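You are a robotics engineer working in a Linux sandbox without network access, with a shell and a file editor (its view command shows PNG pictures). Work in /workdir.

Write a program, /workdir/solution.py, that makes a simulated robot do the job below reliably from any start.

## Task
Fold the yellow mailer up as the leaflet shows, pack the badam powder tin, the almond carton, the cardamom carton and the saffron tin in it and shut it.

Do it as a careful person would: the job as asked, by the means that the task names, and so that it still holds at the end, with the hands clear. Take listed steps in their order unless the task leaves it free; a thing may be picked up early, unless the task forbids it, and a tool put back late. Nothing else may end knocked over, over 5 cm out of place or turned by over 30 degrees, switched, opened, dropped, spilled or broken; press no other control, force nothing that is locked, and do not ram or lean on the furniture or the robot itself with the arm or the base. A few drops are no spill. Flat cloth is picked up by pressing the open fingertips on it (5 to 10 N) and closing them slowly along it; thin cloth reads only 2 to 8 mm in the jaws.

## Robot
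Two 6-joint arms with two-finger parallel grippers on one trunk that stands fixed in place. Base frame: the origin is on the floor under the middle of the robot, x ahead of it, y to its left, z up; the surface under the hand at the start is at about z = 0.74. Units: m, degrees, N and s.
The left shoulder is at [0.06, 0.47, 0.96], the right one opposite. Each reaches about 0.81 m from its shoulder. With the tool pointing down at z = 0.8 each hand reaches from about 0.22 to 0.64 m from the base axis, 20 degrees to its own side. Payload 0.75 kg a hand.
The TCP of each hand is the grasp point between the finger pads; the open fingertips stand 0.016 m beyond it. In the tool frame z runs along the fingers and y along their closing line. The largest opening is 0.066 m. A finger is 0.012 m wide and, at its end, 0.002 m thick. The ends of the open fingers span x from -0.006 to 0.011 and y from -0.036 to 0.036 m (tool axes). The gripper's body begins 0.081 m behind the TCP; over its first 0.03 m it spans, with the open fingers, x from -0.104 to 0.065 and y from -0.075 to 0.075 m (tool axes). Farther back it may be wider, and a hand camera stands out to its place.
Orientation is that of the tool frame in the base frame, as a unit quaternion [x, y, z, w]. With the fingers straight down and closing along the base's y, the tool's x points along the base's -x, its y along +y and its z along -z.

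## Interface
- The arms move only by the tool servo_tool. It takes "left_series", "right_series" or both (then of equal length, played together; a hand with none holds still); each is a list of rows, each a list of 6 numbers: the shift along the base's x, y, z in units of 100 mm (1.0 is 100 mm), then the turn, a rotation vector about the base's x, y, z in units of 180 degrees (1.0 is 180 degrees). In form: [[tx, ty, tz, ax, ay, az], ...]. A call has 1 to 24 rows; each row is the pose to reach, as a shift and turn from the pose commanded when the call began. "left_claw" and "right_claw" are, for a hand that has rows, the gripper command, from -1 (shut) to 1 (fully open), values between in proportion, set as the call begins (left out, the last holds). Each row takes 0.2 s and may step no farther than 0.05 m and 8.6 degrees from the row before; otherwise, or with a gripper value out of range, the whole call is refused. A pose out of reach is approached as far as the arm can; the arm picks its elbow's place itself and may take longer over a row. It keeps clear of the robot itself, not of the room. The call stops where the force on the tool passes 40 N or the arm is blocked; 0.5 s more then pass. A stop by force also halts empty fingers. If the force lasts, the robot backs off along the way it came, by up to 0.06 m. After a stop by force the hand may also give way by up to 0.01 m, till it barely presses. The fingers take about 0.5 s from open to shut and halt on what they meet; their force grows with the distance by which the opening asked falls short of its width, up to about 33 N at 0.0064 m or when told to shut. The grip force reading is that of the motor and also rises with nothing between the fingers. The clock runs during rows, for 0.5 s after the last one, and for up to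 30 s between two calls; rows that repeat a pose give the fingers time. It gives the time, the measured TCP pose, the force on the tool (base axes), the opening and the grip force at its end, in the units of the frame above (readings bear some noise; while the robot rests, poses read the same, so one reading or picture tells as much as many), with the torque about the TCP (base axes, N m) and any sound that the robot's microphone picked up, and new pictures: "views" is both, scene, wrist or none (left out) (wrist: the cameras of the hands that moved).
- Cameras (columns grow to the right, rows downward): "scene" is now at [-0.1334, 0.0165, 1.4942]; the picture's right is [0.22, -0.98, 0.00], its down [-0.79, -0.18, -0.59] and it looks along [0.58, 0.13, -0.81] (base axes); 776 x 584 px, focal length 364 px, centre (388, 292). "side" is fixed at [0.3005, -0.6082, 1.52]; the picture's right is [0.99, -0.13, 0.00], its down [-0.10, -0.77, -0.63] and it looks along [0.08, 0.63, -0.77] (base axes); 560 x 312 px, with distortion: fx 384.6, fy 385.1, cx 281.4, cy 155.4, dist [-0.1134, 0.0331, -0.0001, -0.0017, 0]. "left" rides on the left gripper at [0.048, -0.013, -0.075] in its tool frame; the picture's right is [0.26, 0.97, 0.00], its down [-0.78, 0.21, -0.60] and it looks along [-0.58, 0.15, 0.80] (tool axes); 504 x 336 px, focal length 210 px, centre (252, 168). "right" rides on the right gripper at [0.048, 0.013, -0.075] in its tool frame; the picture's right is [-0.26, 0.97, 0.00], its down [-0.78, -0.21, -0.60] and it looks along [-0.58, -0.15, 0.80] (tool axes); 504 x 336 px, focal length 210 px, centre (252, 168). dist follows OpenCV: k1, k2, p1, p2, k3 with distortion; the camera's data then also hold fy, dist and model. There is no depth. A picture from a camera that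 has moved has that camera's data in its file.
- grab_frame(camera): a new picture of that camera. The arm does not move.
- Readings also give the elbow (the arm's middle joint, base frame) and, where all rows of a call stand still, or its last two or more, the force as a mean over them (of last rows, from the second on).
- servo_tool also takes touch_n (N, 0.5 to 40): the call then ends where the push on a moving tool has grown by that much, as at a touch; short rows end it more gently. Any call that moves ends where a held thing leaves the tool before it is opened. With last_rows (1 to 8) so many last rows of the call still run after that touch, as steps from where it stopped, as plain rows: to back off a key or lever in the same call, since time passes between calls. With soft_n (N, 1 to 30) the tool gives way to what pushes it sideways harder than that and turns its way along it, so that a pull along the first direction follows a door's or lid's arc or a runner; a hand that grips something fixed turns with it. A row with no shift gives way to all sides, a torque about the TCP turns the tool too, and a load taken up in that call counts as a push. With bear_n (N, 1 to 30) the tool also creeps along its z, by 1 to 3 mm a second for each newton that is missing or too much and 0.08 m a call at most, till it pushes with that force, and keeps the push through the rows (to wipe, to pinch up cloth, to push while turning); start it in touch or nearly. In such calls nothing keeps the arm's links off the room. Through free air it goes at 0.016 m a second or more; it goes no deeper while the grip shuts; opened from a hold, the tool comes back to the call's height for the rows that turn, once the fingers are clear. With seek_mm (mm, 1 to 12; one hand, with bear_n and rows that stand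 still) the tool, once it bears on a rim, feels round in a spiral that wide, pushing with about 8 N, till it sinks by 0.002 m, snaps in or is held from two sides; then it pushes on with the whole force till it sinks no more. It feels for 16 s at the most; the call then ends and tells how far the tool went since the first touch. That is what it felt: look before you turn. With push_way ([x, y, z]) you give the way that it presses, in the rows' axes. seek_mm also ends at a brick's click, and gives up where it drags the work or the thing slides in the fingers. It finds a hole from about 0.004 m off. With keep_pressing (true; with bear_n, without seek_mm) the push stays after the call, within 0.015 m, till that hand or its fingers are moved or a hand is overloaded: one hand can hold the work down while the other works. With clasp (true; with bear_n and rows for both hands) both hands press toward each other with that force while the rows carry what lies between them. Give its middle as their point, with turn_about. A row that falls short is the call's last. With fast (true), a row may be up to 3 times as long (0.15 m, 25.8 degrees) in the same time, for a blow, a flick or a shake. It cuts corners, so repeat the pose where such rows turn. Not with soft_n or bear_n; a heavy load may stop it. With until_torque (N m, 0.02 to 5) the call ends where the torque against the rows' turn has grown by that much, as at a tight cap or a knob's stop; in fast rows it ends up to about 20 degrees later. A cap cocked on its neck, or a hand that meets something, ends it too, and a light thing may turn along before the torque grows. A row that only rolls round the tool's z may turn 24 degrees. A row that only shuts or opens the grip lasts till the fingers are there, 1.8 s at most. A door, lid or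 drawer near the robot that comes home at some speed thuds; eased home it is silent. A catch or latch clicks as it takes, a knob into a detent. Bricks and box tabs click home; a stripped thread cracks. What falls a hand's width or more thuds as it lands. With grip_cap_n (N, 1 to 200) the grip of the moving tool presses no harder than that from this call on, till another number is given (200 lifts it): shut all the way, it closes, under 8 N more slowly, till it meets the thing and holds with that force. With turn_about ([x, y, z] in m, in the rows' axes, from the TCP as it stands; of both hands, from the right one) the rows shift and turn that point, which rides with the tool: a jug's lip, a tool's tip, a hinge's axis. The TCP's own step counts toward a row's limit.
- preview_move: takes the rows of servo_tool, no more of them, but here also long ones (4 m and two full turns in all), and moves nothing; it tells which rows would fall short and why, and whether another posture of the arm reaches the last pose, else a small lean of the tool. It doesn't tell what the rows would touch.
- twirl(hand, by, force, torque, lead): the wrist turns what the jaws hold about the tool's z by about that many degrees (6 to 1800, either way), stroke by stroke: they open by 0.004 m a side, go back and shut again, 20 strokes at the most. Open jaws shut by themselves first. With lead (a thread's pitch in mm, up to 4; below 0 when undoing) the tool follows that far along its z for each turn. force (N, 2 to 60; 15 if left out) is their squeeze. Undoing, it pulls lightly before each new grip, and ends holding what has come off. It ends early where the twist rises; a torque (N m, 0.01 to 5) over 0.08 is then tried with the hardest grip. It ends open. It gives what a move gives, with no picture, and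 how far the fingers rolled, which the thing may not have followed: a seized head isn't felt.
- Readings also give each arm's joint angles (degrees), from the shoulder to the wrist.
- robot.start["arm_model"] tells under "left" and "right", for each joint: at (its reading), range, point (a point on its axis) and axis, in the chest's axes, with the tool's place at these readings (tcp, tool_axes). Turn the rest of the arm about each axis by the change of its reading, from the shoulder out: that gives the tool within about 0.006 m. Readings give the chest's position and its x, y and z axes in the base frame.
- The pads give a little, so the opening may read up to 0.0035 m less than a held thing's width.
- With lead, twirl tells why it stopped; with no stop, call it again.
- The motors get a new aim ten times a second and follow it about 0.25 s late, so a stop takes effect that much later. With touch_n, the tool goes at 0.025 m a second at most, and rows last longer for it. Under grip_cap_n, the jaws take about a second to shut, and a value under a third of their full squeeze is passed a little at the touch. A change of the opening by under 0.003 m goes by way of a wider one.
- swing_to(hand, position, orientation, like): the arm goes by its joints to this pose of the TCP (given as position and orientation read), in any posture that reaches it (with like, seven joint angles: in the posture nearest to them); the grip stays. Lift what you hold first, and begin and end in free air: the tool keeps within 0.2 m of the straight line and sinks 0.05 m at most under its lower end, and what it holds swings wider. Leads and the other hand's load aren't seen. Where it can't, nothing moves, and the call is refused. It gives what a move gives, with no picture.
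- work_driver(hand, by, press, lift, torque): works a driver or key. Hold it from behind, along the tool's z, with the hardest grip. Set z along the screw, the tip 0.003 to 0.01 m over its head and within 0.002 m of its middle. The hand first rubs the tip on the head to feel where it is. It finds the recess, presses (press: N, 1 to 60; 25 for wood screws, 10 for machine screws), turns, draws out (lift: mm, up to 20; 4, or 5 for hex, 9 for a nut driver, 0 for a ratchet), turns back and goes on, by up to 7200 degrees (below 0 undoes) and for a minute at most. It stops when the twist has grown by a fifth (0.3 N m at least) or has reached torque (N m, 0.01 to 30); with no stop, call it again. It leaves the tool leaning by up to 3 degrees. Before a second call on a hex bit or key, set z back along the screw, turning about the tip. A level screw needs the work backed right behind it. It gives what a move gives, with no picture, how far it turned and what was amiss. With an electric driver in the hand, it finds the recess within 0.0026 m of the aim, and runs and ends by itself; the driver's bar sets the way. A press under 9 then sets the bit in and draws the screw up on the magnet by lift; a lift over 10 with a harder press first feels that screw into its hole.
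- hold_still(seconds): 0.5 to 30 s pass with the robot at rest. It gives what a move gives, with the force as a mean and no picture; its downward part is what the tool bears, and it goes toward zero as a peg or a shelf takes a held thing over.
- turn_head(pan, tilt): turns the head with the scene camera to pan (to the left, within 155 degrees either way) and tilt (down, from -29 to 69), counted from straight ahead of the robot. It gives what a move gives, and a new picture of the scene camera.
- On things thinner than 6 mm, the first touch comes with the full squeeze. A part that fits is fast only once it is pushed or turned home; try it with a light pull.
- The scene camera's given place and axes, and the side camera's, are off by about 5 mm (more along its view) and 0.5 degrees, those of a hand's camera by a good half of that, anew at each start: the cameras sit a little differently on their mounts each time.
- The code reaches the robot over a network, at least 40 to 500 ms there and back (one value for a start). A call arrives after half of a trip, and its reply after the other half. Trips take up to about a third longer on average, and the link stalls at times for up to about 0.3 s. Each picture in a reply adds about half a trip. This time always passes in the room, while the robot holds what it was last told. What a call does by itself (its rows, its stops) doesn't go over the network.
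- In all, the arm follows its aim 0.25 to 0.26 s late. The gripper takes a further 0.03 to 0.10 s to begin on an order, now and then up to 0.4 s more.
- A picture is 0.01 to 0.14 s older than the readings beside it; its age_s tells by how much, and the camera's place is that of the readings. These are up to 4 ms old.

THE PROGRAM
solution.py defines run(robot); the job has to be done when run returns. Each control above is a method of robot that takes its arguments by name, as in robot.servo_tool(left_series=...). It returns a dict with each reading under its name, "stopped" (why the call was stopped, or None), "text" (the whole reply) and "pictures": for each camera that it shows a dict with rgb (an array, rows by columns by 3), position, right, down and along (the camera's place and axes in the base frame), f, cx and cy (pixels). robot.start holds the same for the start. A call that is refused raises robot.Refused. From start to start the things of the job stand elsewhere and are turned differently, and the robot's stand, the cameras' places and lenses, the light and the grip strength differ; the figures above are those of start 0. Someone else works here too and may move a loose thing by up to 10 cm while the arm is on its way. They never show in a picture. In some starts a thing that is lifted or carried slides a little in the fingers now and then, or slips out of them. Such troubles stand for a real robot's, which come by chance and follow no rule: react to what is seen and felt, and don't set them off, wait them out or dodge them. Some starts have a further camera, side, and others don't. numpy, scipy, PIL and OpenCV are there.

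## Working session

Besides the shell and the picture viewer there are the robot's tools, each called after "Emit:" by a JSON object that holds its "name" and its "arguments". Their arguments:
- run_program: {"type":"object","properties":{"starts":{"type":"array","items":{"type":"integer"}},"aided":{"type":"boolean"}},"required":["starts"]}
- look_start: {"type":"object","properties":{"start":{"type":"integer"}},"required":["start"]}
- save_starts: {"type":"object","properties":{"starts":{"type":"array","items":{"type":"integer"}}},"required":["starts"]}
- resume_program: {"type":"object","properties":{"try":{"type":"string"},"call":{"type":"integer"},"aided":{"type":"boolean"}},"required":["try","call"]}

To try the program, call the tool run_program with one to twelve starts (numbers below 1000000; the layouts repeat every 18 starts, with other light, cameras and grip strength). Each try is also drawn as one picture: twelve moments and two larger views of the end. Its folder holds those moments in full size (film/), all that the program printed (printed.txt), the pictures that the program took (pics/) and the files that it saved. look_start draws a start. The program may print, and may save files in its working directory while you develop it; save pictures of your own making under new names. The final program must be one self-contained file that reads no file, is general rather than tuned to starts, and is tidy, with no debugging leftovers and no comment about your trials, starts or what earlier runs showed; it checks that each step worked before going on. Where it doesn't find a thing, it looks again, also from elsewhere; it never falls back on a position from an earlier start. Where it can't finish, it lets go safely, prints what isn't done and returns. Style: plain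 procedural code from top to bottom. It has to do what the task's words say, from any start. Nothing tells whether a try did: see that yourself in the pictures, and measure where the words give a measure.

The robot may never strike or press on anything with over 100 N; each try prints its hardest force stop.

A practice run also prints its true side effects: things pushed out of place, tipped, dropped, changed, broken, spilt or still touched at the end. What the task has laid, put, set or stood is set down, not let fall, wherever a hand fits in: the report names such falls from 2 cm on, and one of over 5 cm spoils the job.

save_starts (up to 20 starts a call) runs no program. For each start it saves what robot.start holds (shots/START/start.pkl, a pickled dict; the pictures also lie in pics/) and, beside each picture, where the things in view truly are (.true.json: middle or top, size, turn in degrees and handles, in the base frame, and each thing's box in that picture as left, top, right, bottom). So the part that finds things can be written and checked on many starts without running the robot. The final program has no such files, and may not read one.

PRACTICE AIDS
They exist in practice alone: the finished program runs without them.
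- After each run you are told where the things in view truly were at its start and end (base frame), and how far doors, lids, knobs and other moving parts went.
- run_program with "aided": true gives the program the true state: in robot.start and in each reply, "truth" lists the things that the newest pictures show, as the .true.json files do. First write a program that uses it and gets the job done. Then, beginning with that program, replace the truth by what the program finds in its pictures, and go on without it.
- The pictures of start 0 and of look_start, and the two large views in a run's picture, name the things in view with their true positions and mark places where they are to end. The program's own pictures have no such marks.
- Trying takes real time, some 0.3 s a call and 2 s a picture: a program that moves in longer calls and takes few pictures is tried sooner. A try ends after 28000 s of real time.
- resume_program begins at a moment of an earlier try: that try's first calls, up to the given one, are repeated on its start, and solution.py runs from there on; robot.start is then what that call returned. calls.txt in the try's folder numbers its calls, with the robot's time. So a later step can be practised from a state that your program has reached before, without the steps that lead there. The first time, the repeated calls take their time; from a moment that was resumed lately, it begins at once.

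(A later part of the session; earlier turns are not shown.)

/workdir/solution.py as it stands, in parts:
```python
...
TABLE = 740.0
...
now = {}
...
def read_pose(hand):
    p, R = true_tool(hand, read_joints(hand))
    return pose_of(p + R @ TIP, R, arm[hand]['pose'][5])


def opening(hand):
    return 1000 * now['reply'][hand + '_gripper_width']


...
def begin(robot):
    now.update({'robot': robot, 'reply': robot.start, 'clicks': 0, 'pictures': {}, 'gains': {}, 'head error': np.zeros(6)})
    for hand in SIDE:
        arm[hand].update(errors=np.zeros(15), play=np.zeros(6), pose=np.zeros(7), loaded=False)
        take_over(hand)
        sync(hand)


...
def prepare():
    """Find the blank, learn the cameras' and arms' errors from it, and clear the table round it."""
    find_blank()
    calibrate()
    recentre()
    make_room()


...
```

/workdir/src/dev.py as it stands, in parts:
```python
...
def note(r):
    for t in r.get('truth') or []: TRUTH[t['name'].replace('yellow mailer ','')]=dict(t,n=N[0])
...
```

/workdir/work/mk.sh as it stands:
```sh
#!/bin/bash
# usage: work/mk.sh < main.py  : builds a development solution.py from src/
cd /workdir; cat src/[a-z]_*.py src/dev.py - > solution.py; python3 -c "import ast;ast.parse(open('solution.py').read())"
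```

```bash
cd /workdir && sed -n 16,96p runs/103_start271828/calls.txt | paste - - - - - | cut -c1-170; cat src/dev.py
```

```text
16 52.7 s servo_tool	17 54.2 s servo_tool	18 55.4 s turn_head	19 60.3 s servo_tool	20 62.5 s servo_tool
21 64.8 s servo_tool	22 66.5 s servo_tool	23 68.7 s servo_tool	24 69.7 s servo_tool	25 70.8 s servo_tool
26 72.2 s servo_tool	27 73.5 s servo_tool	28 74.3 s servo_tool	29 75.7 s servo_tool	30 76.6 s servo_tool
31 77.6 s servo_tool	32 78.5 s swing_to	33 79.4 s swing_to	34 82.6 s servo_tool	35 83.8 s turn_head
36 89.1 s servo_tool	37 91.3 s servo_tool	38 93.7 s servo_tool	39 95.4 s servo_tool	40 96.6 s servo_tool
41 99.6 s servo_tool	42 100.7 s servo_tool	43 101.7 s servo_tool	44 103.2 s servo_tool	45 104.4 s servo_tool
46 105.2 s servo_tool	47 106.7 s servo_tool	48 107.5 s servo_tool	49 108.5 s servo_tool	50 109.4 s swing_to
51 110.3 s swing_to	52 115.8 s servo_tool	53 116.9 s servo_tool	54 118.0 s turn_head	55 124.6 s servo_tool
56 126.8 s servo_tool	57 129.2 s servo_tool	58 130.9 s servo_tool	59 133.1 s servo_tool	60 134.2 s servo_tool
61 135.2 s servo_tool	62 136.7 s servo_tool	63 138.0 s servo_tool	64 138.8 s servo_tool	65 140.3 s servo_tool
66 141.1 s servo_tool	67 142.1 s servo_tool	68 143.0 s swing_to	69 143.9 s swing_to	70 148.6 s servo_tool
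71 149.7 s turn_head	72 156.0 s servo_tool	73 158.2 s servo_tool	74 160.7 s servo_tool	75 162.3 s servo_tool
76 163.6 s servo_tool	77 165.2 s servo_tool	78 166.2 s servo_tool	79 168.1 s servo_tool	80 169.1 s servo_tool
81 170.9 s servo_tool	82 176.4 s servo_tool	83 177.4 s servo_tool	84 178.6 s turn_head	85 185.6 s servo_tool
86 189.7 s servo_tool	87 191.6 s servo_tool	88 193.7 s servo_tool	89 195.4 s servo_tool	90 196.6 s servo_tool
91 199.3 s servo_tool	92 200.3 s servo_tool	93 202.2 s servo_tool	94 203.2 s servo_tool	95 205.0 s servo_tool
96 210.5 s servo_tool				
import pickle,glob,copy,time,traceback
np.set_printoptions(precision=1,suppress=True,linewidth=200)
LOG=[];TRUTH={};N=[0];_ask=ask;TAG=['']
def note(r):
    for t in r.get('truth') or []: TRUTH[t['name'].replace('yellow mailer ','')]=dict(t,n=N[0])
def snap(): return copy.deepcopy(dict(arm=arm,now={k:v for k,v in now.items() if k not in('robot','reply','pictures')},box=box,places=places,locked=locked,packed=packed,carried=carried))
def ask(control,**a):
    if LOG and LOG[-1]['n']==N[0]: LOG[-1].setdefault('after',snap())
    r=_ask(control,**a);N[0]+=1;note(r)
    for k in r:
        if not k.startswith(('left_','right_','chest','head','clock','stopped','text','pictures','truth','arm_model','stops so','taken')) and 'joints allow' not in k: print(N[0],k,r[k])
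    if r.get('stopped'): print(N[0],'STOP',r['stopped'][:90])
    LOG.append(dict(n=N[0],state=snap(),tag=TAG[0],r={k:v for k,v in r.items() if k!='arm_model'}))
    return r
def mark(t):
    TAG[0]=t;print('MARK',N[0],t)
    if LOG: LOG[-1]['state']=snap()
def restore(robot,run,n):
    L=pickle.load(open(f'/workdir/runs/{run}/log.pkl','rb'))
    for l in L:
        if l['n']<=n: N[0]=l['n'];note(l['r']);LOG.append(dict(l,r={k:v for k,v in l['r'].items() if k!='pictures'}));st=l.get('after',l['state'])
    LOG[-1].pop('after',None)
    arm.update(copy.deepcopy(st['arm']));now.update(copy.deepcopy(st['now']),robot=robot,reply=robot.start);box.update(copy.deepcopy(st['box']));places.update(st.get('places',{}));now['pictures']={};locked.update(st.get('locked',()));packed.update(st.get('packed') or {});carried.update(st.get('carried',()))
    for h in SIDE: arm[h].setdefault('synced',True);arm[h].setdefault('loaded',False)
    now.setdefault('clicks',0)
def tbox():
    A=[0];t=TRUTH['yellow mailer'];Bq=[complex(*t['centre'][:2])*1000]
    for n,uv in {'left outer wall':108.2j,'right outer wall':-108.2j,'back wall':66.5,'front wall':-66.5}.items():
        if n in TRUTH and TRUTH[n]['n']==t['n']: A.append(uv);Bq.append(complex(*TRUTH[n]['pivot'][:2])*1000)
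    A=np.array(A);Bq=np.array(Bq);r=((Bq-Bq.mean())*np.conj(A-A.mean())).sum()+3000*np.exp(1j*np.radians((t['yaw']+180)%180-90));r/=abs(r);c=Bq.mean()-r*A.mean()
    return np.array([c.real,c.imag,np.degrees(np.angle(r))])
def ang(n): return TRUTH[n]['now']
LAST={}
def angles(tag=''):
    t=TRUTH['yellow mailer'];cur={''.join(w[0] for w in n.split()):t['now'] for n,t in sorted(TRUTH.items()) if 'now' in t}
    cur.update(x=t['centre'][0]*1000,y=t['centre'][1]*1000,z=t['centre'][2]*1000-741,yaw=t['yaw']+90,tilt=t['tilt'])
    ch={k:v for k,v in cur.items() if abs(v-LAST.get(k,0))>1.5};LAST.update(ch)
    print(N[0],tag,' '.join('%s:%.0f'%kv for kv in ch.items()),end=' ')
def angles_old(tag=''):
    t=TRUTH['yellow mailer']
    print(' ',N[0],tag,'box',*[round(v*1000) for v in t['centre']],round(t['yaw']+90),t['tilt'],' '.join(''.join(w[0] for w in n.split())+':%.0f'%t['now']+('?' if t['n']!=N[0] else '') for n,t in sorted(TRUTH.items()) if abs(t.get('now',0))>1.9))
def show(h,tag=''):
    r=now['reply'];print('|',h[0],'off',*(in_box(read_pose(h))-in_box(arm[h]['pose'])).round().astype(int),'F%.0f'%np.linalg.norm(r[h+'_wrist_force']),'w%.1f'%opening(h),end=' ')
def run(robot):
    import sys
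    out=sys.stdout;sys.stdout=open('out.txt','w')
    try: main(robot)
    except Failed as e: print('ERR',e)
    except Exception: print(traceback.format_exc()[-600:])
    finally:
        sys.stdout.close();sys.stdout=out
        LOG[-1].setdefault('after',snap());pickle.dump(LOG,open('log.pkl','wb'))
def mine(p):
    t,b=now['frame'];return np.r_[rz(b[2]-t[2])[:2,:2]@(p[:2]-t[:2])+b[:2],p[2]+b[2]-t[2]]
def anchor(): now['frame']=tbox(),np.array([box[k] for k in PLACE])
def seen(q):
    bad=['%s %.0f/%.0f'%(''.join(w[0] for w in n.split()),box[n],ang(n)) for n in PANELS if n in TRUTH and TRUTH[n]['n']==N[0] and abs(box[n]-ang(n))>4]
    say('LOOK q%.2f e%s %s;'%(q,np.array([box[k] for k in PLACE])-mine(tbox()),','.join(bad)))
def sighted(name,place):
    e=None
    if place is not None and name in TRUTH: e=place-mine(np.array(find(name)));e[2]=wrapped(e[2],180)*('cart' in name)
    print(N[0],name[:4],e,'c%.2f %.2f %.2f t%.2f'%now['match'])


def say(tag,*hands):
    angles(tag)
    if LOG: LOG[-1]['state']=snap()
    for h in hands: show(h)
    print()
def peek(): ask('grab_frame',camera='scene')
def tab(h):
    o,t,i=[np.radians(ang(h+n)) for n in(' outer wall',' wall top',' inner wall')]
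    return 'tab v%.1f z%.1f g%.0f'%(108.2+63.1*np.cos(o)+6.8*np.cos(o+t)+64.1*np.cos(o+t+i),1.4+63.1*np.sin(o)+6.8*np.sin(o+t)+64.1*np.sin(o+t+i),now['reply'][h+'_gripper_force'])
def find(name):
    t=TRUTH[name];return t['centre'][0]*1000,t['centre'][1]*1000,t['yaw']
def goods():
    print(*['%s %s y%.0f t%s'%(n[:3],in_box(np.array(TRUTH[n]['centre'])*1000).round(),wrapped(TRUTH[n]['yaw']-box['yaw'],180),TRUTH[n]['tilt']) for n in GOODS])
```

```bash
cd /workdir && work/mk.sh <<'X'
_held=check_held;_rec=recover
def check_held(hand,name):
    print(N[0],'held?',name[:6],'w%.1f'%opening(hand),'g%.1f'%now['reply'][hand+'_gripper_force'],'z%.0f'%(read_pose(hand)[2]-TABLE),now['reply'].get('heard'))
    _held(hand,name)
def recover():
    import sys
    print(N[0],'RECOVER',sys.exc_info()[1],'w%.1f'%opening('left'));_rec()
def main(robot):
    note(robot.start);begin(robot);prepare()
X
```

```text
(no output)
```

Emit:
{"name": "run_program", "arguments": {"starts": [271828,802], "aided": true}}

```text
start 271828: the program ran to its end; ended at 120 s after 45 calls; force stops 0; side effects: none; picture: runs/104_start271828/film.png
truly, at the start (base frame, m): yellow mailer middle [0.301, -0.082, 0.741], turned -97.0 degrees; badam powder tin middle [0.623, 0.135, 0.753], turned 163.0 degrees; yellow mailer inside top [0.305, -0.082, 0.743], turned -97.0 degrees; almond carton middle [0.458, 0.22, 0.75], turned -21.0 degrees; cardamom carton middle [0.579, -0.295, 0.749], turned 50.0 degrees; saffron tin middle [0.421, -0.409, 0.748], turned 83.0 degrees; yellow mailer left wall top middle [0.321, 0.092, 0.741], turned to 0.0 degrees (shut 90.0, open 0.0); yellow mailer left outer wall middle [0.317, 0.058, 0.741], turned to 0.0 degrees (shut 90.0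, open 0.0); yellow mailer left inner wall middle [0.325, 0.126, 0.741], turned to 0.0 degrees (shut 90.0, open 0.0); yellow mailer left back ear middle [0.412, 0.041, 0.741], turned to 0.0 degrees (shut 90.0, open 0.0); yellow mailer right back ear middle [0.382, -0.227, 0.741], turned to 0.0 degrees (shut 90.0, open 0.0); yellow mailer left front ear middle [0.22, 0.063, 0.741], turned to -0.0 degrees (shut 90.0, open 0.0); yellow mailer right lid wing middle [0.482, -0.224, 0.741], turned to 0.0 degrees (shut 90.0, open 0.0); yellow mailer right outer wall middle [0.285, -0.221, 0.741], turned to 0.0 degrees (shut 90.0, open 0.0); yellow mailer right wall top middle [0.281, -0.255, 0.741], turned to 0.0 degrees (shut 90.0, open 0.0); yellow mailer right inner wall middle [0.277, -0.289, 0.741], turned to 0.0 degrees (shut 90.0, open 0.0)
truly, at the end (base frame, m): yellow mailer middle [0.301, -0.082, 0.741], turned -97.0 degrees; badam powder tin middle [0.365, 0.275, 0.753], turned 163.0 degrees; yellow mailer inside top [0.305, -0.082, 0.743], turned -97.0 degrees; almond carton middle [0.555, 0.258, 0.75], turned -91.0 degrees; cardamom carton middle [0.579, -0.295, 0.749], turned 50.0 degrees; saffron tin middle [0.421, -0.409, 0.748], turned 83.0 degrees; yellow mailer right inner wall middle [0.277, -0.289, 0.741], turned to 0.0 degrees (shut 90.0, open 0.0); yellow mailer right wall top middle [0.281, -0.255, 0.741], turned to 0.0 degrees (shut 90.0, open 0.0); yellow mailer right back ear middle [0.382, -0.227, 0.741], turned to 0.0 degrees (shut 90.0, open 0.0); yellow mailer right outer wall middle [0.285, -0.221, 0.741], turned to 0.0 degrees (shut 90.0, open 0.0); purple t-shirt middle [0.403, -0.673, 0.77], its own corners (two of the hem, then the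 upper outer ends) [[0.396, -0.617, 0.745], [0.382, -0.643, 0.746], [0.419, -0.75, 0.745], [0.343, -0.595, 0.745]], the middle of its top edge [0.461, -0.635, 0.754], 25% lying open; yellow mailer right lid wing middle [0.482, -0.224, 0.741], turned to 0.0 degrees (shut 90.0, open 0.0); washing basket middle [0.39, -0.68, 0.762], turned -90.0 degrees; yellow mailer right front ear middle [0.19, -0.204, 0.741], turned to -0.0 degrees (shut 90.0, open 0.0); yellow mailer left inner wall middle [0.325, 0.126, 0.741], turned to 0.0 degrees (shut 90.0, open 0.0); yellow mailer left wall top middle [0.321, 0.092, 0.741], turned to 0.0 degrees (shut 90.0, open 0.0)
truly, parts that move: yellow mailer left wall top turns from 90 (shut) to 0 (open) degrees: 0 at the start, 0 to 0 on the way, 0 at the end; yellow mailer left outer wall turns from 90 (shut) to 0 (open) degrees: 0 at the start, 0 to 0 on the way, 0 at the end; yellow mailer left inner wall turns from 90 (shut) to 0 (open) degrees: 0 at the start, 0 to 0 on the way, 0 at the end; yellow mailer left back ear turns from 90 (shut) to 0 (open) degrees: 0 at the start, 0 to 0 on the way, 0 at the end; yellow mailer right back ear turns from 90 (shut) to 0 (open) degrees: 0 at the start, 0 to 0 on the way, 0 at the end; yellow mailer left front ear turns from 90 (shut) to 0 (open) degrees: -0 at the start, -0 to -0 on the way, -0 at the end; yellow mailer right lid wing turns from 90 (shut) to 0 (open) degrees: 0 at the start, 0 to 0 on the way, 0 at the end; yellow mailer right outer wall turns from 90 (shut) to 0 (open) degrees: 0 at the start, 0 to 0 on the way, 0 at the end

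start 802: the program ran to its end; ended at 121 s after 48 calls; force stops 0; side effects: none; picture: runs/104_start802/film.png
truly, at the start (base frame, m): yellow mailer middle [0.301, -0.082, 0.741], turned -97.0 degrees; badam powder tin middle [0.623, 0.135, 0.753], turned 163.0 degrees; yellow mailer inside top [0.305, -0.082, 0.743], turned -97.0 degrees; almond carton middle [0.458, 0.22, 0.75], turned -21.0 degrees; cardamom carton middle [0.579, -0.295, 0.749], turned 50.0 degrees; saffron tin middle [0.421, -0.409, 0.748], turned 83.0 degrees; yellow mailer right back ear middle [0.382, -0.227, 0.741], turned to 0.0 degrees (shut 90.0, open 0.0); yellow mailer right wall top middle [0.281, -0.255, 0.741], turned to 0.0 degrees (shut 90.0, open 0.0); yellow mailer right outer wall middle [0.285, -0.221, 0.741], turned to 0.0 degrees (shut 90.0, open 0.0); yellow mailer right inner wall middle [0.277, -0.289, 0.741], turned to 0.0 degrees (shut 90.0, open 0.0); yellow mailer right lid wing middle [0.482, -0.224, 0.741], turned to 0.0 degrees (shut 90.0, open 0.0); yellow mailer left outer wall middle [0.317, 0.058, 0.741], turned to 0.0 degrees (shut 90.0, open 0.0); yellow mailer left wall top middle [0.321, 0.092, 0.741], turned to 0.0 degrees (shut 90.0, open 0.0); yellow mailer left inner wall middle [0.325, 0.126, 0.741], turned to 0.0 degrees (shut 90.0, open 0.0); yellow mailer left back ear middle [0.412, 0.041, 0.741], turned to 0.0 degrees (shut 90.0, open 0.0); yellow mailer back wall middle [0.399, -0.093, 0.741], turned to -0.0 degrees (shut 90.0, open 0.0)
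truly, at the end (base frame, m): yellow mailer middle [0.301, -0.082, 0.741], turned -97.0 degrees; badam powder tin middle [0.364, 0.277, 0.753], turned 163.0 degrees; yellow mailer inside top [0.305, -0.082, 0.743], turned -97.0 degrees; almond carton middle [0.549, 0.259, 0.75], turned -90.0 degrees; cardamom carton middle [0.579, -0.295, 0.749], turned 50.0 degrees; saffron tin middle [0.421, -0.409, 0.748], turned 83.0 degrees; yellow mailer right inner wall middle [0.277, -0.289, 0.741], turned to 0.0 degrees (shut 90.0, open 0.0); yellow mailer right wall top middle [0.281, -0.255, 0.741], turned to 0.0 degrees (shut 90.0, open 0.0); yellow mailer right back ear middle [0.382, -0.227, 0.741], turned to 0.0 degrees (shut 90.0, open 0.0); yellow mailer right outer wall middle [0.285, -0.221, 0.741], turned to 0.0 degrees (shut 90.0, open 0.0); purple t-shirt middle [0.403, -0.673, 0.77], its own corners (two of the hem, then the upper outer ends) [[0.396, -0.617, 0.745], [0.382, -0.643, 0.746], [0.419, -0.75, 0.745], [0.343, -0.595, 0.745]], the middle of its top edge [0.461, -0.635, 0.754], 25% lying open; yellow mailer right lid wing middle [0.482, -0.224, 0.741], turned to 0.0 degrees (shut 90.0, open 0.0); washing basket middle [0.39, -0.68, 0.762], turned -90.0 degrees; yellow mailer right front ear middle [0.19, -0.204, 0.741], turned to -0.0 degrees (shut 90.0, open 0.0); yellow mailer left inner wall middle [0.325, 0.126, 0.741], turned to 0.0 degrees (shut 90.0, open 0.0); yellow mailer left wall top middle [0.321, 0.092, 0.741], turned to 0.0 degrees (shut 90.0, open 0.0)
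truly, parts that move: yellow mailer right back ear turns from 90 (shut) to 0 (open) degrees: 0 at the start, 0 to 0 on the way, 0 at the end; yellow mailer right wall top turns from 90 (shut) to 0 (open) degrees: 0 at the start, 0 to 0 on the way, 0 at the end; yellow mailer right outer wall turns from 90 (shut) to 0 (open) degrees: 0 at the start, 0 to 0 on the way, 0 at the end; yellow mailer right inner wall turns from 90 (shut) to 0 (open) degrees: 0 at the start, 0 to 0 on the way, 0 at the end; yellow mailer right lid wing turns from 90 (shut) to 0 (open) degrees: 0 at the start, 0 to 0 on the way, 0 at the end; yellow mailer left outer wall turns from 90 (shut) to 0 (open) degrees: 0 at the start, 0 to 0 on the way, 0 at the end; yellow mailer left wall top turns from 90 (shut) to 0 (open) degrees: 0 at the start, 0 to 0 on the way, 0 at the end; yellow mailer left inner wall turns from 90 (shut) to 0 (open) degrees: 0 at the start, 0 to 0 on the way, 0 at the end
```

```bash
cd /workdir && cp old/solution_102.py solution.py && cmp solution.py runs/103_start810/solution.py && echo restored; tail -n 30 runs/104_start*/out.txt
```

```text
restored
==> runs/104_start271828/out.txt <==
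15 [11, 11] x:301 y:-82 yaw:-7 
MARK 18 the almond carton is in the way
19 almo [-0.8  0.2  1. ] c0.99 1.04 1.20 t0.35
20 almo [-0.8  0.2  1. ] c1.00 1.04 1.17 t0.35
22 picked  | l off -1 0 -1 F5 w45.1 
22 held? almond w45.1 g19.7 z6 None
23 held? almond w45.1 g19.9 z44 None
24 held? almond w45.1 g19.8 z44 None
26 set  | l off 0 0 0 F7 w45.1 
MARK 31 the badam powder tin is in the way
33 bada [-0.8  0.2  0. ] c0.99 1.02 1.09 t0.23
34 bada [-0.8  0.2  0. ] c0.90 0.99 1.08 t0.24
36 picked  | l off 0 0 0 F20 w54.5 
36 held? badam  w54.5 g20.0 z7 None
37 held? badam  w54.5 g19.9 z45 None
38 held? badam  w53.9 g19.8 z44 None
40 set  | l off -1 -1 0 F12 w54.2 

==> runs/104_start802/out.txt <==
15 [11, 11] x:301 y:-82 yaw:-7 
MARK 21 the almond carton is in the way
22 almo [-0.2 -0.2  1.2] c0.96 1.00 1.22 t0.34
23 almo [-0.2 -0.2 -0.8] c0.96 1.05 1.20 t0.34
25 picked  | l off 0 2 -2 F7 w45.2 
25 held? almond w45.2 g19.1 z5 None
26 held? almond w45.2 g19.5 z45 None
27 held? almond w45.2 g19.2 z44 None
29 set  | l off -1 2 1 F7 w45.2 
MARK 34 the badam powder tin is in the way
36 bada [-1.8  0.5  0. ] c1.00 1.01 1.05 t0.23
37 bada [-1.8  0.5  0. ] c0.96 0.99 1.02 t0.23
39 picked  | l off -1 0 -1 F23 w54.1 
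39 held? badam  w54.1 g18.8 z6 None
40 held? badam  w54.1 g18.9 z44 None
41 held? badam  w54.1 g19.2 z45 None
43 set  | l off -1 0 1 F11 w54.1 
```

```bash
cd /workdir && cat > solution.py <<'X'
def run(robot):
    r = robot.start
    print({k: r.get(k) for k in ('clock', 'stopped', 'heard', 'left_position', 'left_gripper_width', 'left_gripper_force')})
X
```

```text
(no output)
```

Emit:
{"name": "resume_program", "arguments": {"try": "103_start271828", "call": 23}}

```text
start 271828: the program ran to its end; ended at 69 s after 0 calls; force stops 0; side effects: none; picture: runs/105_start271828/film.png
truly, at the start (base frame, m): yellow mailer middle [0.301, -0.082, 0.741], turned -97.0 degrees; badam powder tin middle [0.623, 0.135, 0.753], turned 163.0 degrees; yellow mailer inside top [0.305, -0.082, 0.743], turned -97.0 degrees; almond carton middle [0.458, 0.22, 0.75], turned -21.0 degrees; cardamom carton middle [0.579, -0.295, 0.749], turned 50.0 degrees; saffron tin middle [0.421, -0.409, 0.748], turned 83.0 degrees; yellow mailer left wall top middle [0.321, 0.092, 0.741], turned to 0.0 degrees (shut 90.0, open 0.0); yellow mailer left outer wall middle [0.317, 0.058, 0.741], turned to 0.0 degrees (shut 90.0, open 0.0); yellow mailer left inner wall middle [0.325, 0.126, 0.741], turned to 0.0 degrees (shut 90.0, open 0.0); yellow mailer left back ear middle [0.412, 0.041, 0.741], turned to 0.0 degrees (shut 90.0, open 0.0); yellow mailer right back ear middle [0.382, -0.227, 0.741], turned to 0.0 degrees (shut 90.0, open 0.0); yellow mailer left front ear middle [0.22, 0.063, 0.741], turned to -0.0 degrees (shut 90.0, open 0.0); yellow mailer right lid wing middle [0.482, -0.224, 0.741], turned to 0.0 degrees (shut 90.0, open 0.0); yellow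 mailer right outer wall middle [0.285, -0.221, 0.741], turned to 0.0 degrees (shut 90.0, open 0.0); yellow mailer right wall top middle [0.281, -0.255, 0.741], turned to 0.0 degrees (shut 90.0, open 0.0); yellow mailer right inner wall middle [0.277, -0.289, 0.741], turned to 0.0 degrees (shut 90.0, open 0.0)
truly, at the end (base frame, m): yellow mailer middle [0.301, -0.082, 0.741], turned -97.0 degrees; badam powder tin middle [0.623, 0.135, 0.753], turned 163.0 degrees; yellow mailer inside top [0.305, -0.082, 0.743], turned -97.0 degrees; almond carton middle [0.457, 0.221, 0.75], turned -23.0 degrees; cardamom carton middle [0.579, -0.295, 0.749], turned 50.0 degrees; saffron tin middle [0.421, -0.409, 0.748], turned 83.0 degrees; yellow mailer left inner wall middle [0.325, 0.126, 0.741], turned to 0.0 degrees (shut 90.0, open 0.0); yellow mailer left back ear middle [0.412, 0.041, 0.741], turned to 0.0 degrees (shut 90.0, open 0.0); yellow mailer left wall top middle [0.321, 0.092, 0.741], turned to 0.0 degrees (shut 90.0, open 0.0); yellow mailer left lid wing middle [0.509, 0.016, 0.741], turned to 0.0 degrees (shut 90.0, open 0.0); yellow mailer left outer wall middle [0.317, 0.058, 0.741], turned to 0.0 degrees (shut 90.0, open 0.0); yellow mailer right inner wall middle [0.277, -0.289, 0.741], turned to 0.0 degrees (shut 90.0, open 0.0); yellow mailer right wall top middle [0.281, -0.255, 0.741], turned to 0.0 degrees (shut 90.0, open 0.0); yellow mailer left front ear middle [0.22, 0.063, 0.741], turned to -0.0 degrees (shut 90.0, open 0.0); yellow mailer right back ear middle [0.382, -0.227, 0.741], turned to 0.0 degrees (shut 90.0, open 0.0); yellow mailer right outer wall middle [0.285, -0.221, 0.741], turned to 0.0 degrees (shut 90.0, open 0.0)
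truly, parts that move: yellow mailer left wall top turns from 90 (shut) to 0 (open) degrees: 0 at the start, 0 to 0 on the way, 0 at the end; yellow mailer left outer wall turns from 90 (shut) to 0 (open) degrees: 0 at the start, 0 to 0 on the way, 0 at the end; yellow mailer left inner wall turns from 90 (shut) to 0 (open) degrees: 0 at the start, 0 to 0 on the way, 0 at the end; yellow mailer left back ear turns from 90 (shut) to 0 (open) degrees: 0 at the start, 0 to 0 on the way, 0 at the end; yellow mailer right back ear turns from 90 (shut) to 0 (open) degrees: 0 at the start, 0 to 0 on the way, 0 at the end; yellow mailer left front ear turns from 90 (shut) to 0 (open) degrees: -0 at the start, -0 to -0 on the way, -0 at the end; yellow mailer right lid wing turns from 90 (shut) to 0 (open) degrees: 0 at the start, 0 to 0 on the way, 0 at the end; yellow mailer right outer wall turns from 90 (shut) to 0 (open) degrees: 0 at the start, 0 to 0 on the way, 0 at the end
{'clock': 68.7, 'stopped': 'stopped in row 3 (left hand): the held thing left the tool; the commanded pose is now the measured one', 'heard': None, 'left_position': [0.462, 0.2243, 0.803], 'left_gripper_width': 0.0, 'left_gripper_force': 14.4}
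```

Emit:
{"name": "resume_program", "arguments": {"try": "103_start271828", "call": 41}}

```text
start 271828: the program ran to its end; ended at 100 s after 0 calls; force stops 0; side effects: almond carton is still touched; picture: runs/106_start271828/film.png
truly, at the start (base frame, m): yellow mailer middle [0.301, -0.082, 0.741], turned -97.0 degrees; badam powder tin middle [0.623, 0.135, 0.753], turned 163.0 degrees; yellow mailer inside top [0.305, -0.082, 0.743], turned -97.0 degrees; almond carton middle [0.458, 0.22, 0.75], turned -21.0 degrees; cardamom carton middle [0.579, -0.295, 0.749], turned 50.0 degrees; saffron tin middle [0.421, -0.409, 0.748], turned 83.0 degrees; yellow mailer left wall top middle [0.321, 0.092, 0.741], turned to 0.0 degrees (shut 90.0, open 0.0); yellow mailer left outer wall middle [0.317, 0.058, 0.741], turned to 0.0 degrees (shut 90.0, open 0.0); yellow mailer left inner wall middle [0.325, 0.126, 0.741], turned to 0.0 degrees (shut 90.0, open 0.0); yellow mailer left back ear middle [0.412, 0.041, 0.741], turned to 0.0 degrees (shut 90.0, open 0.0); yellow mailer right back ear middle [0.382, -0.227, 0.741], turned to 0.0 degrees (shut 90.0, open 0.0); yellow mailer left front ear middle [0.22, 0.063, 0.741], turned to -0.0 degrees (shut 90.0, open 0.0); yellow mailer right lid wing middle [0.482, -0.224, 0.741], turned to 0.0 degrees (shut 90.0, open 0.0); yellow mailer right outer wall middle [0.285, -0.221, 0.741], turned to 0.0 degrees (shut 90.0, open 0.0); yellow mailer right wall top middle [0.281, -0.255, 0.741], turned to 0.0 degrees (shut 90.0, open 0.0); yellow mailer right inner wall middle [0.277, -0.289, 0.741], turned to 0.0 degrees (shut 90.0, open 0.0)
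truly, at the end (base frame, m): yellow mailer middle [0.301, -0.082, 0.741], turned -97.0 degrees; badam powder tin middle [0.623, 0.135, 0.753], turned 163.0 degrees; yellow mailer inside top [0.305, -0.082, 0.743], turned -97.0 degrees; almond carton middle [0.554, 0.258, 0.787], turned -91.0 degrees; cardamom carton middle [0.579, -0.295, 0.749], turned 50.0 degrees; saffron tin middle [0.421, -0.409, 0.748], turned 83.0 degrees; yellow mailer left lid wing middle [0.509, 0.016, 0.741], turned to 0.0 degrees (shut 90.0, open 0.0); yellow mailer left back ear middle [0.412, 0.041, 0.741], turned to 0.0 degrees (shut 90.0, open 0.0); yellow mailer right inner wall middle [0.277, -0.289, 0.741], turned to 0.0 degrees (shut 90.0, open 0.0); yellow mailer left inner wall middle [0.325, 0.126, 0.741], turned to 0.0 degrees (shut 90.0, open 0.0); yellow mailer right wall top middle [0.281, -0.255, 0.741], turned to 0.0 degrees (shut 90.0, open 0.0); yellow mailer left wall top middle [0.321, 0.092, 0.741], turned to 0.0 degrees (shut 90.0, open 0.0); yellow mailer right back ear middle [0.382, -0.227, 0.741], turned to 0.0 degrees (shut 90.0, open 0.0); yellow mailer right outer wall middle [0.285, -0.221, 0.741], turned to 0.0 degrees (shut 90.0, open 0.0); yellow mailer left outer wall middle [0.317, 0.058, 0.741], turned to 0.0 degrees (shut 90.0, open 0.0); purple t-shirt middle [0.403, -0.673, 0.77], its own corners (two of the hem, then the upper outer ends) [[0.396, -0.617, 0.745], [0.382, -0.643, 0.746], [0.419, -0.75, 0.745], [0.343, -0.595, 0.745]], the middle of its top edge [0.461, -0.635, 0.754], 25% lying open
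truly, parts that move: yellow mailer left wall top turns from 90 (shut) to 0 (open) degrees: 0 at the start, 0 to 0 on the way, 0 at the end; yellow mailer left outer wall turns from 90 (shut) to 0 (open) degrees: 0 at the start, 0 to 0 on the way, 0 at the end; yellow mailer left inner wall turns from 90 (shut) to 0 (open) degrees: 0 at the start, 0 to 0 on the way, 0 at the end; yellow mailer left back ear turns from 90 (shut) to 0 (open) degrees: 0 at the start, 0 to 0 on the way, 0 at the end; yellow mailer right back ear turns from 90 (shut) to 0 (open) degrees: 0 at the start, 0 to 0 on the way, 0 at the end; yellow mailer left front ear turns from 90 (shut) to 0 (open) degrees: -0 at the start, -0 to -0 on the way, -0 at the end; yellow mailer right lid wing turns from 90 (shut) to 0 (open) degrees: 0 at the start, 0 to 0 on the way, 0 at the end; yellow mailer right outer wall turns from 90 (shut) to 0 (open) degrees: 0 at the start, 0 to 0 on the way, 0 at the end
{'clock': 99.7, 'stopped': None, 'heard': None, 'left_position': [0.5547, 0.2594, 0.7998], 'left_gripper_width': 0.0451, 'left_gripper_force': 19.9}
```

```bash
cd /workdir && sed -n 18,50p runs/102_start802/calls.txt | paste - - - - - | cut -c1-170; python3 - <<'E'
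import glob
for d in sorted(glob.glob('runs/10[23]_start*')):
    L=[l.split() for l in open(d+'/calls.txt') if l[0].isdigit()]
    t=[float(l[1]) for l in L]; k=[l[3] for l in L]
    heads=[i for i,x in enumerate(k) if x=='turn_head']
    print(d[14:], [b-a for a,b in zip(heads,heads[1:]+[len(k)])])
E
```

```text
18 53.7 s turn_head	19 58.7 s servo_tool	20 60.8 s servo_tool	21 62.0 s servo_tool	22 63.3 s servo_tool
23 64.5 s servo_tool	24 65.3 s servo_tool	25 66.7 s servo_tool	26 67.4 s servo_tool	27 68.4 s servo_tool
28 71.6 s servo_tool	29 72.7 s turn_head	30 77.3 s servo_tool	31 79.5 s servo_tool	32 81.9 s servo_tool
33 83.8 s servo_tool	34 85.0 s servo_tool	35 88.0 s servo_tool	36 89.0 s servo_tool	37 90.8 s servo_tool
38 91.7 s servo_tool	39 93.5 s servo_tool	40 98.9 s servo_tool	41 99.9 s servo_tool	42 101.0 s turn_head
43 107.9 s servo_tool	44 112.1 s servo_tool	45 113.9 s servo_tool	46 115.9 s servo_tool	47 117.7 s servo_tool
48 118.9 s servo_tool	49 121.5 s servo_tool	50 122.4 s servo_tool		
800 [14, 12, 14, 40, 128, 52, 77, 22, 22, 19, 15, 61]
801 [14, 14, 14, 33, 128, 51, 53, 22, 22, 19, 14, 61]
802 [14, 11, 13, 14, 33, 128, 56, 53, 22, 24, 21, 60]
803 [14, 13, 14, 33, 128, 56, 53, 22, 14, 22, 19, 61]
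804 [14, 32, 128, 54, 54, 22, 14, 22, 19, 61]
805 [14, 14, 14, 32, 128, 57, 52, 22, 22, 19, 64]
806 [14, 12, 14, 32, 128, 52, 52, 22, 22, 19, 61]
807 [14, 12, 14, 14, 32, 128, 53, 56, 21, 22, 19, 61]
808 [14, 32, 128, 52, 52, 22, 22, 19, 61]
809 [14, 32, 128, 55, 52, 21, 22, 19, 60]
813 [14, 14, 14, 32, 128, 53, 51, 22, 23, 19, 64]
816 [14, 12, 12, 32, 128, 51, 56, 23, 21, 21, 19, 61]
123457 [14, 14, 14, 32, 128, 51, 51, 22, 22, 19, 61]
271828 [14, 17, 19, 17, 13, 14, 33, 128, 54, 54, 22, 24, 21, 61]
555001 [14, 12, 32, 128, 51, 51, 22, 24, 18, 59]
64007 [14, 32, 128, 53, 51, 21, 22, 22, 19, 60]
777773 [14, 13, 14, 32, 128, 53, 54, 22, 22, 18, 61]
810 [14, 14, 14, 32, 128, 53, 52, 22, 13, 22, 21, 61]
811 [14, 12, 14, 14, 32, 128, 52, 52, 22, 22, 18, 61]
812 [14, 12, 14, 14, 33, 128, 52, 52, 22, 22, 21, 61]
814 [14, 12, 32, 128, 52, 51, 22, 23, 19, 61]
815 [14, 14, 14, 33, 128, 53, 52, 22, 23, 19, 60]
817 [14, 18, 12, 40, 128, 52, 56, 22, 24, 19, 60]
90210 [14, 32, 128, 53, 53, 22, 14, 22, 19, 61]
```

```bash
cd /workdir && cp old/solution_102.py solution.py && cmp solution.py runs/103_start810/solution.py && echo restored; sed -n 18,38p runs/103_start817/calls.txt | paste - - - - - | cut -c1-170
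```

```text
restored
18 52.9 s turn_head	19 58.4 s servo_tool	20 60.5 s servo_tool	21 62.9 s servo_tool	22 64.5 s servo_tool
23 65.7 s servo_tool	24 66.8 s servo_tool	25 69.0 s servo_tool	26 70.6 s servo_tool	27 72.0 s servo_tool
28 73.8 s servo_tool	29 74.6 s servo_tool	30 76.0 s servo_tool	31 76.8 s servo_tool	32 77.8 s servo_tool
33 78.7 s swing_to	34 79.5 s swing_to	35 83.3 s servo_tool	36 84.4 s turn_head	37 90.5 s servo_tool
38 92.6 s servo_tool				
```

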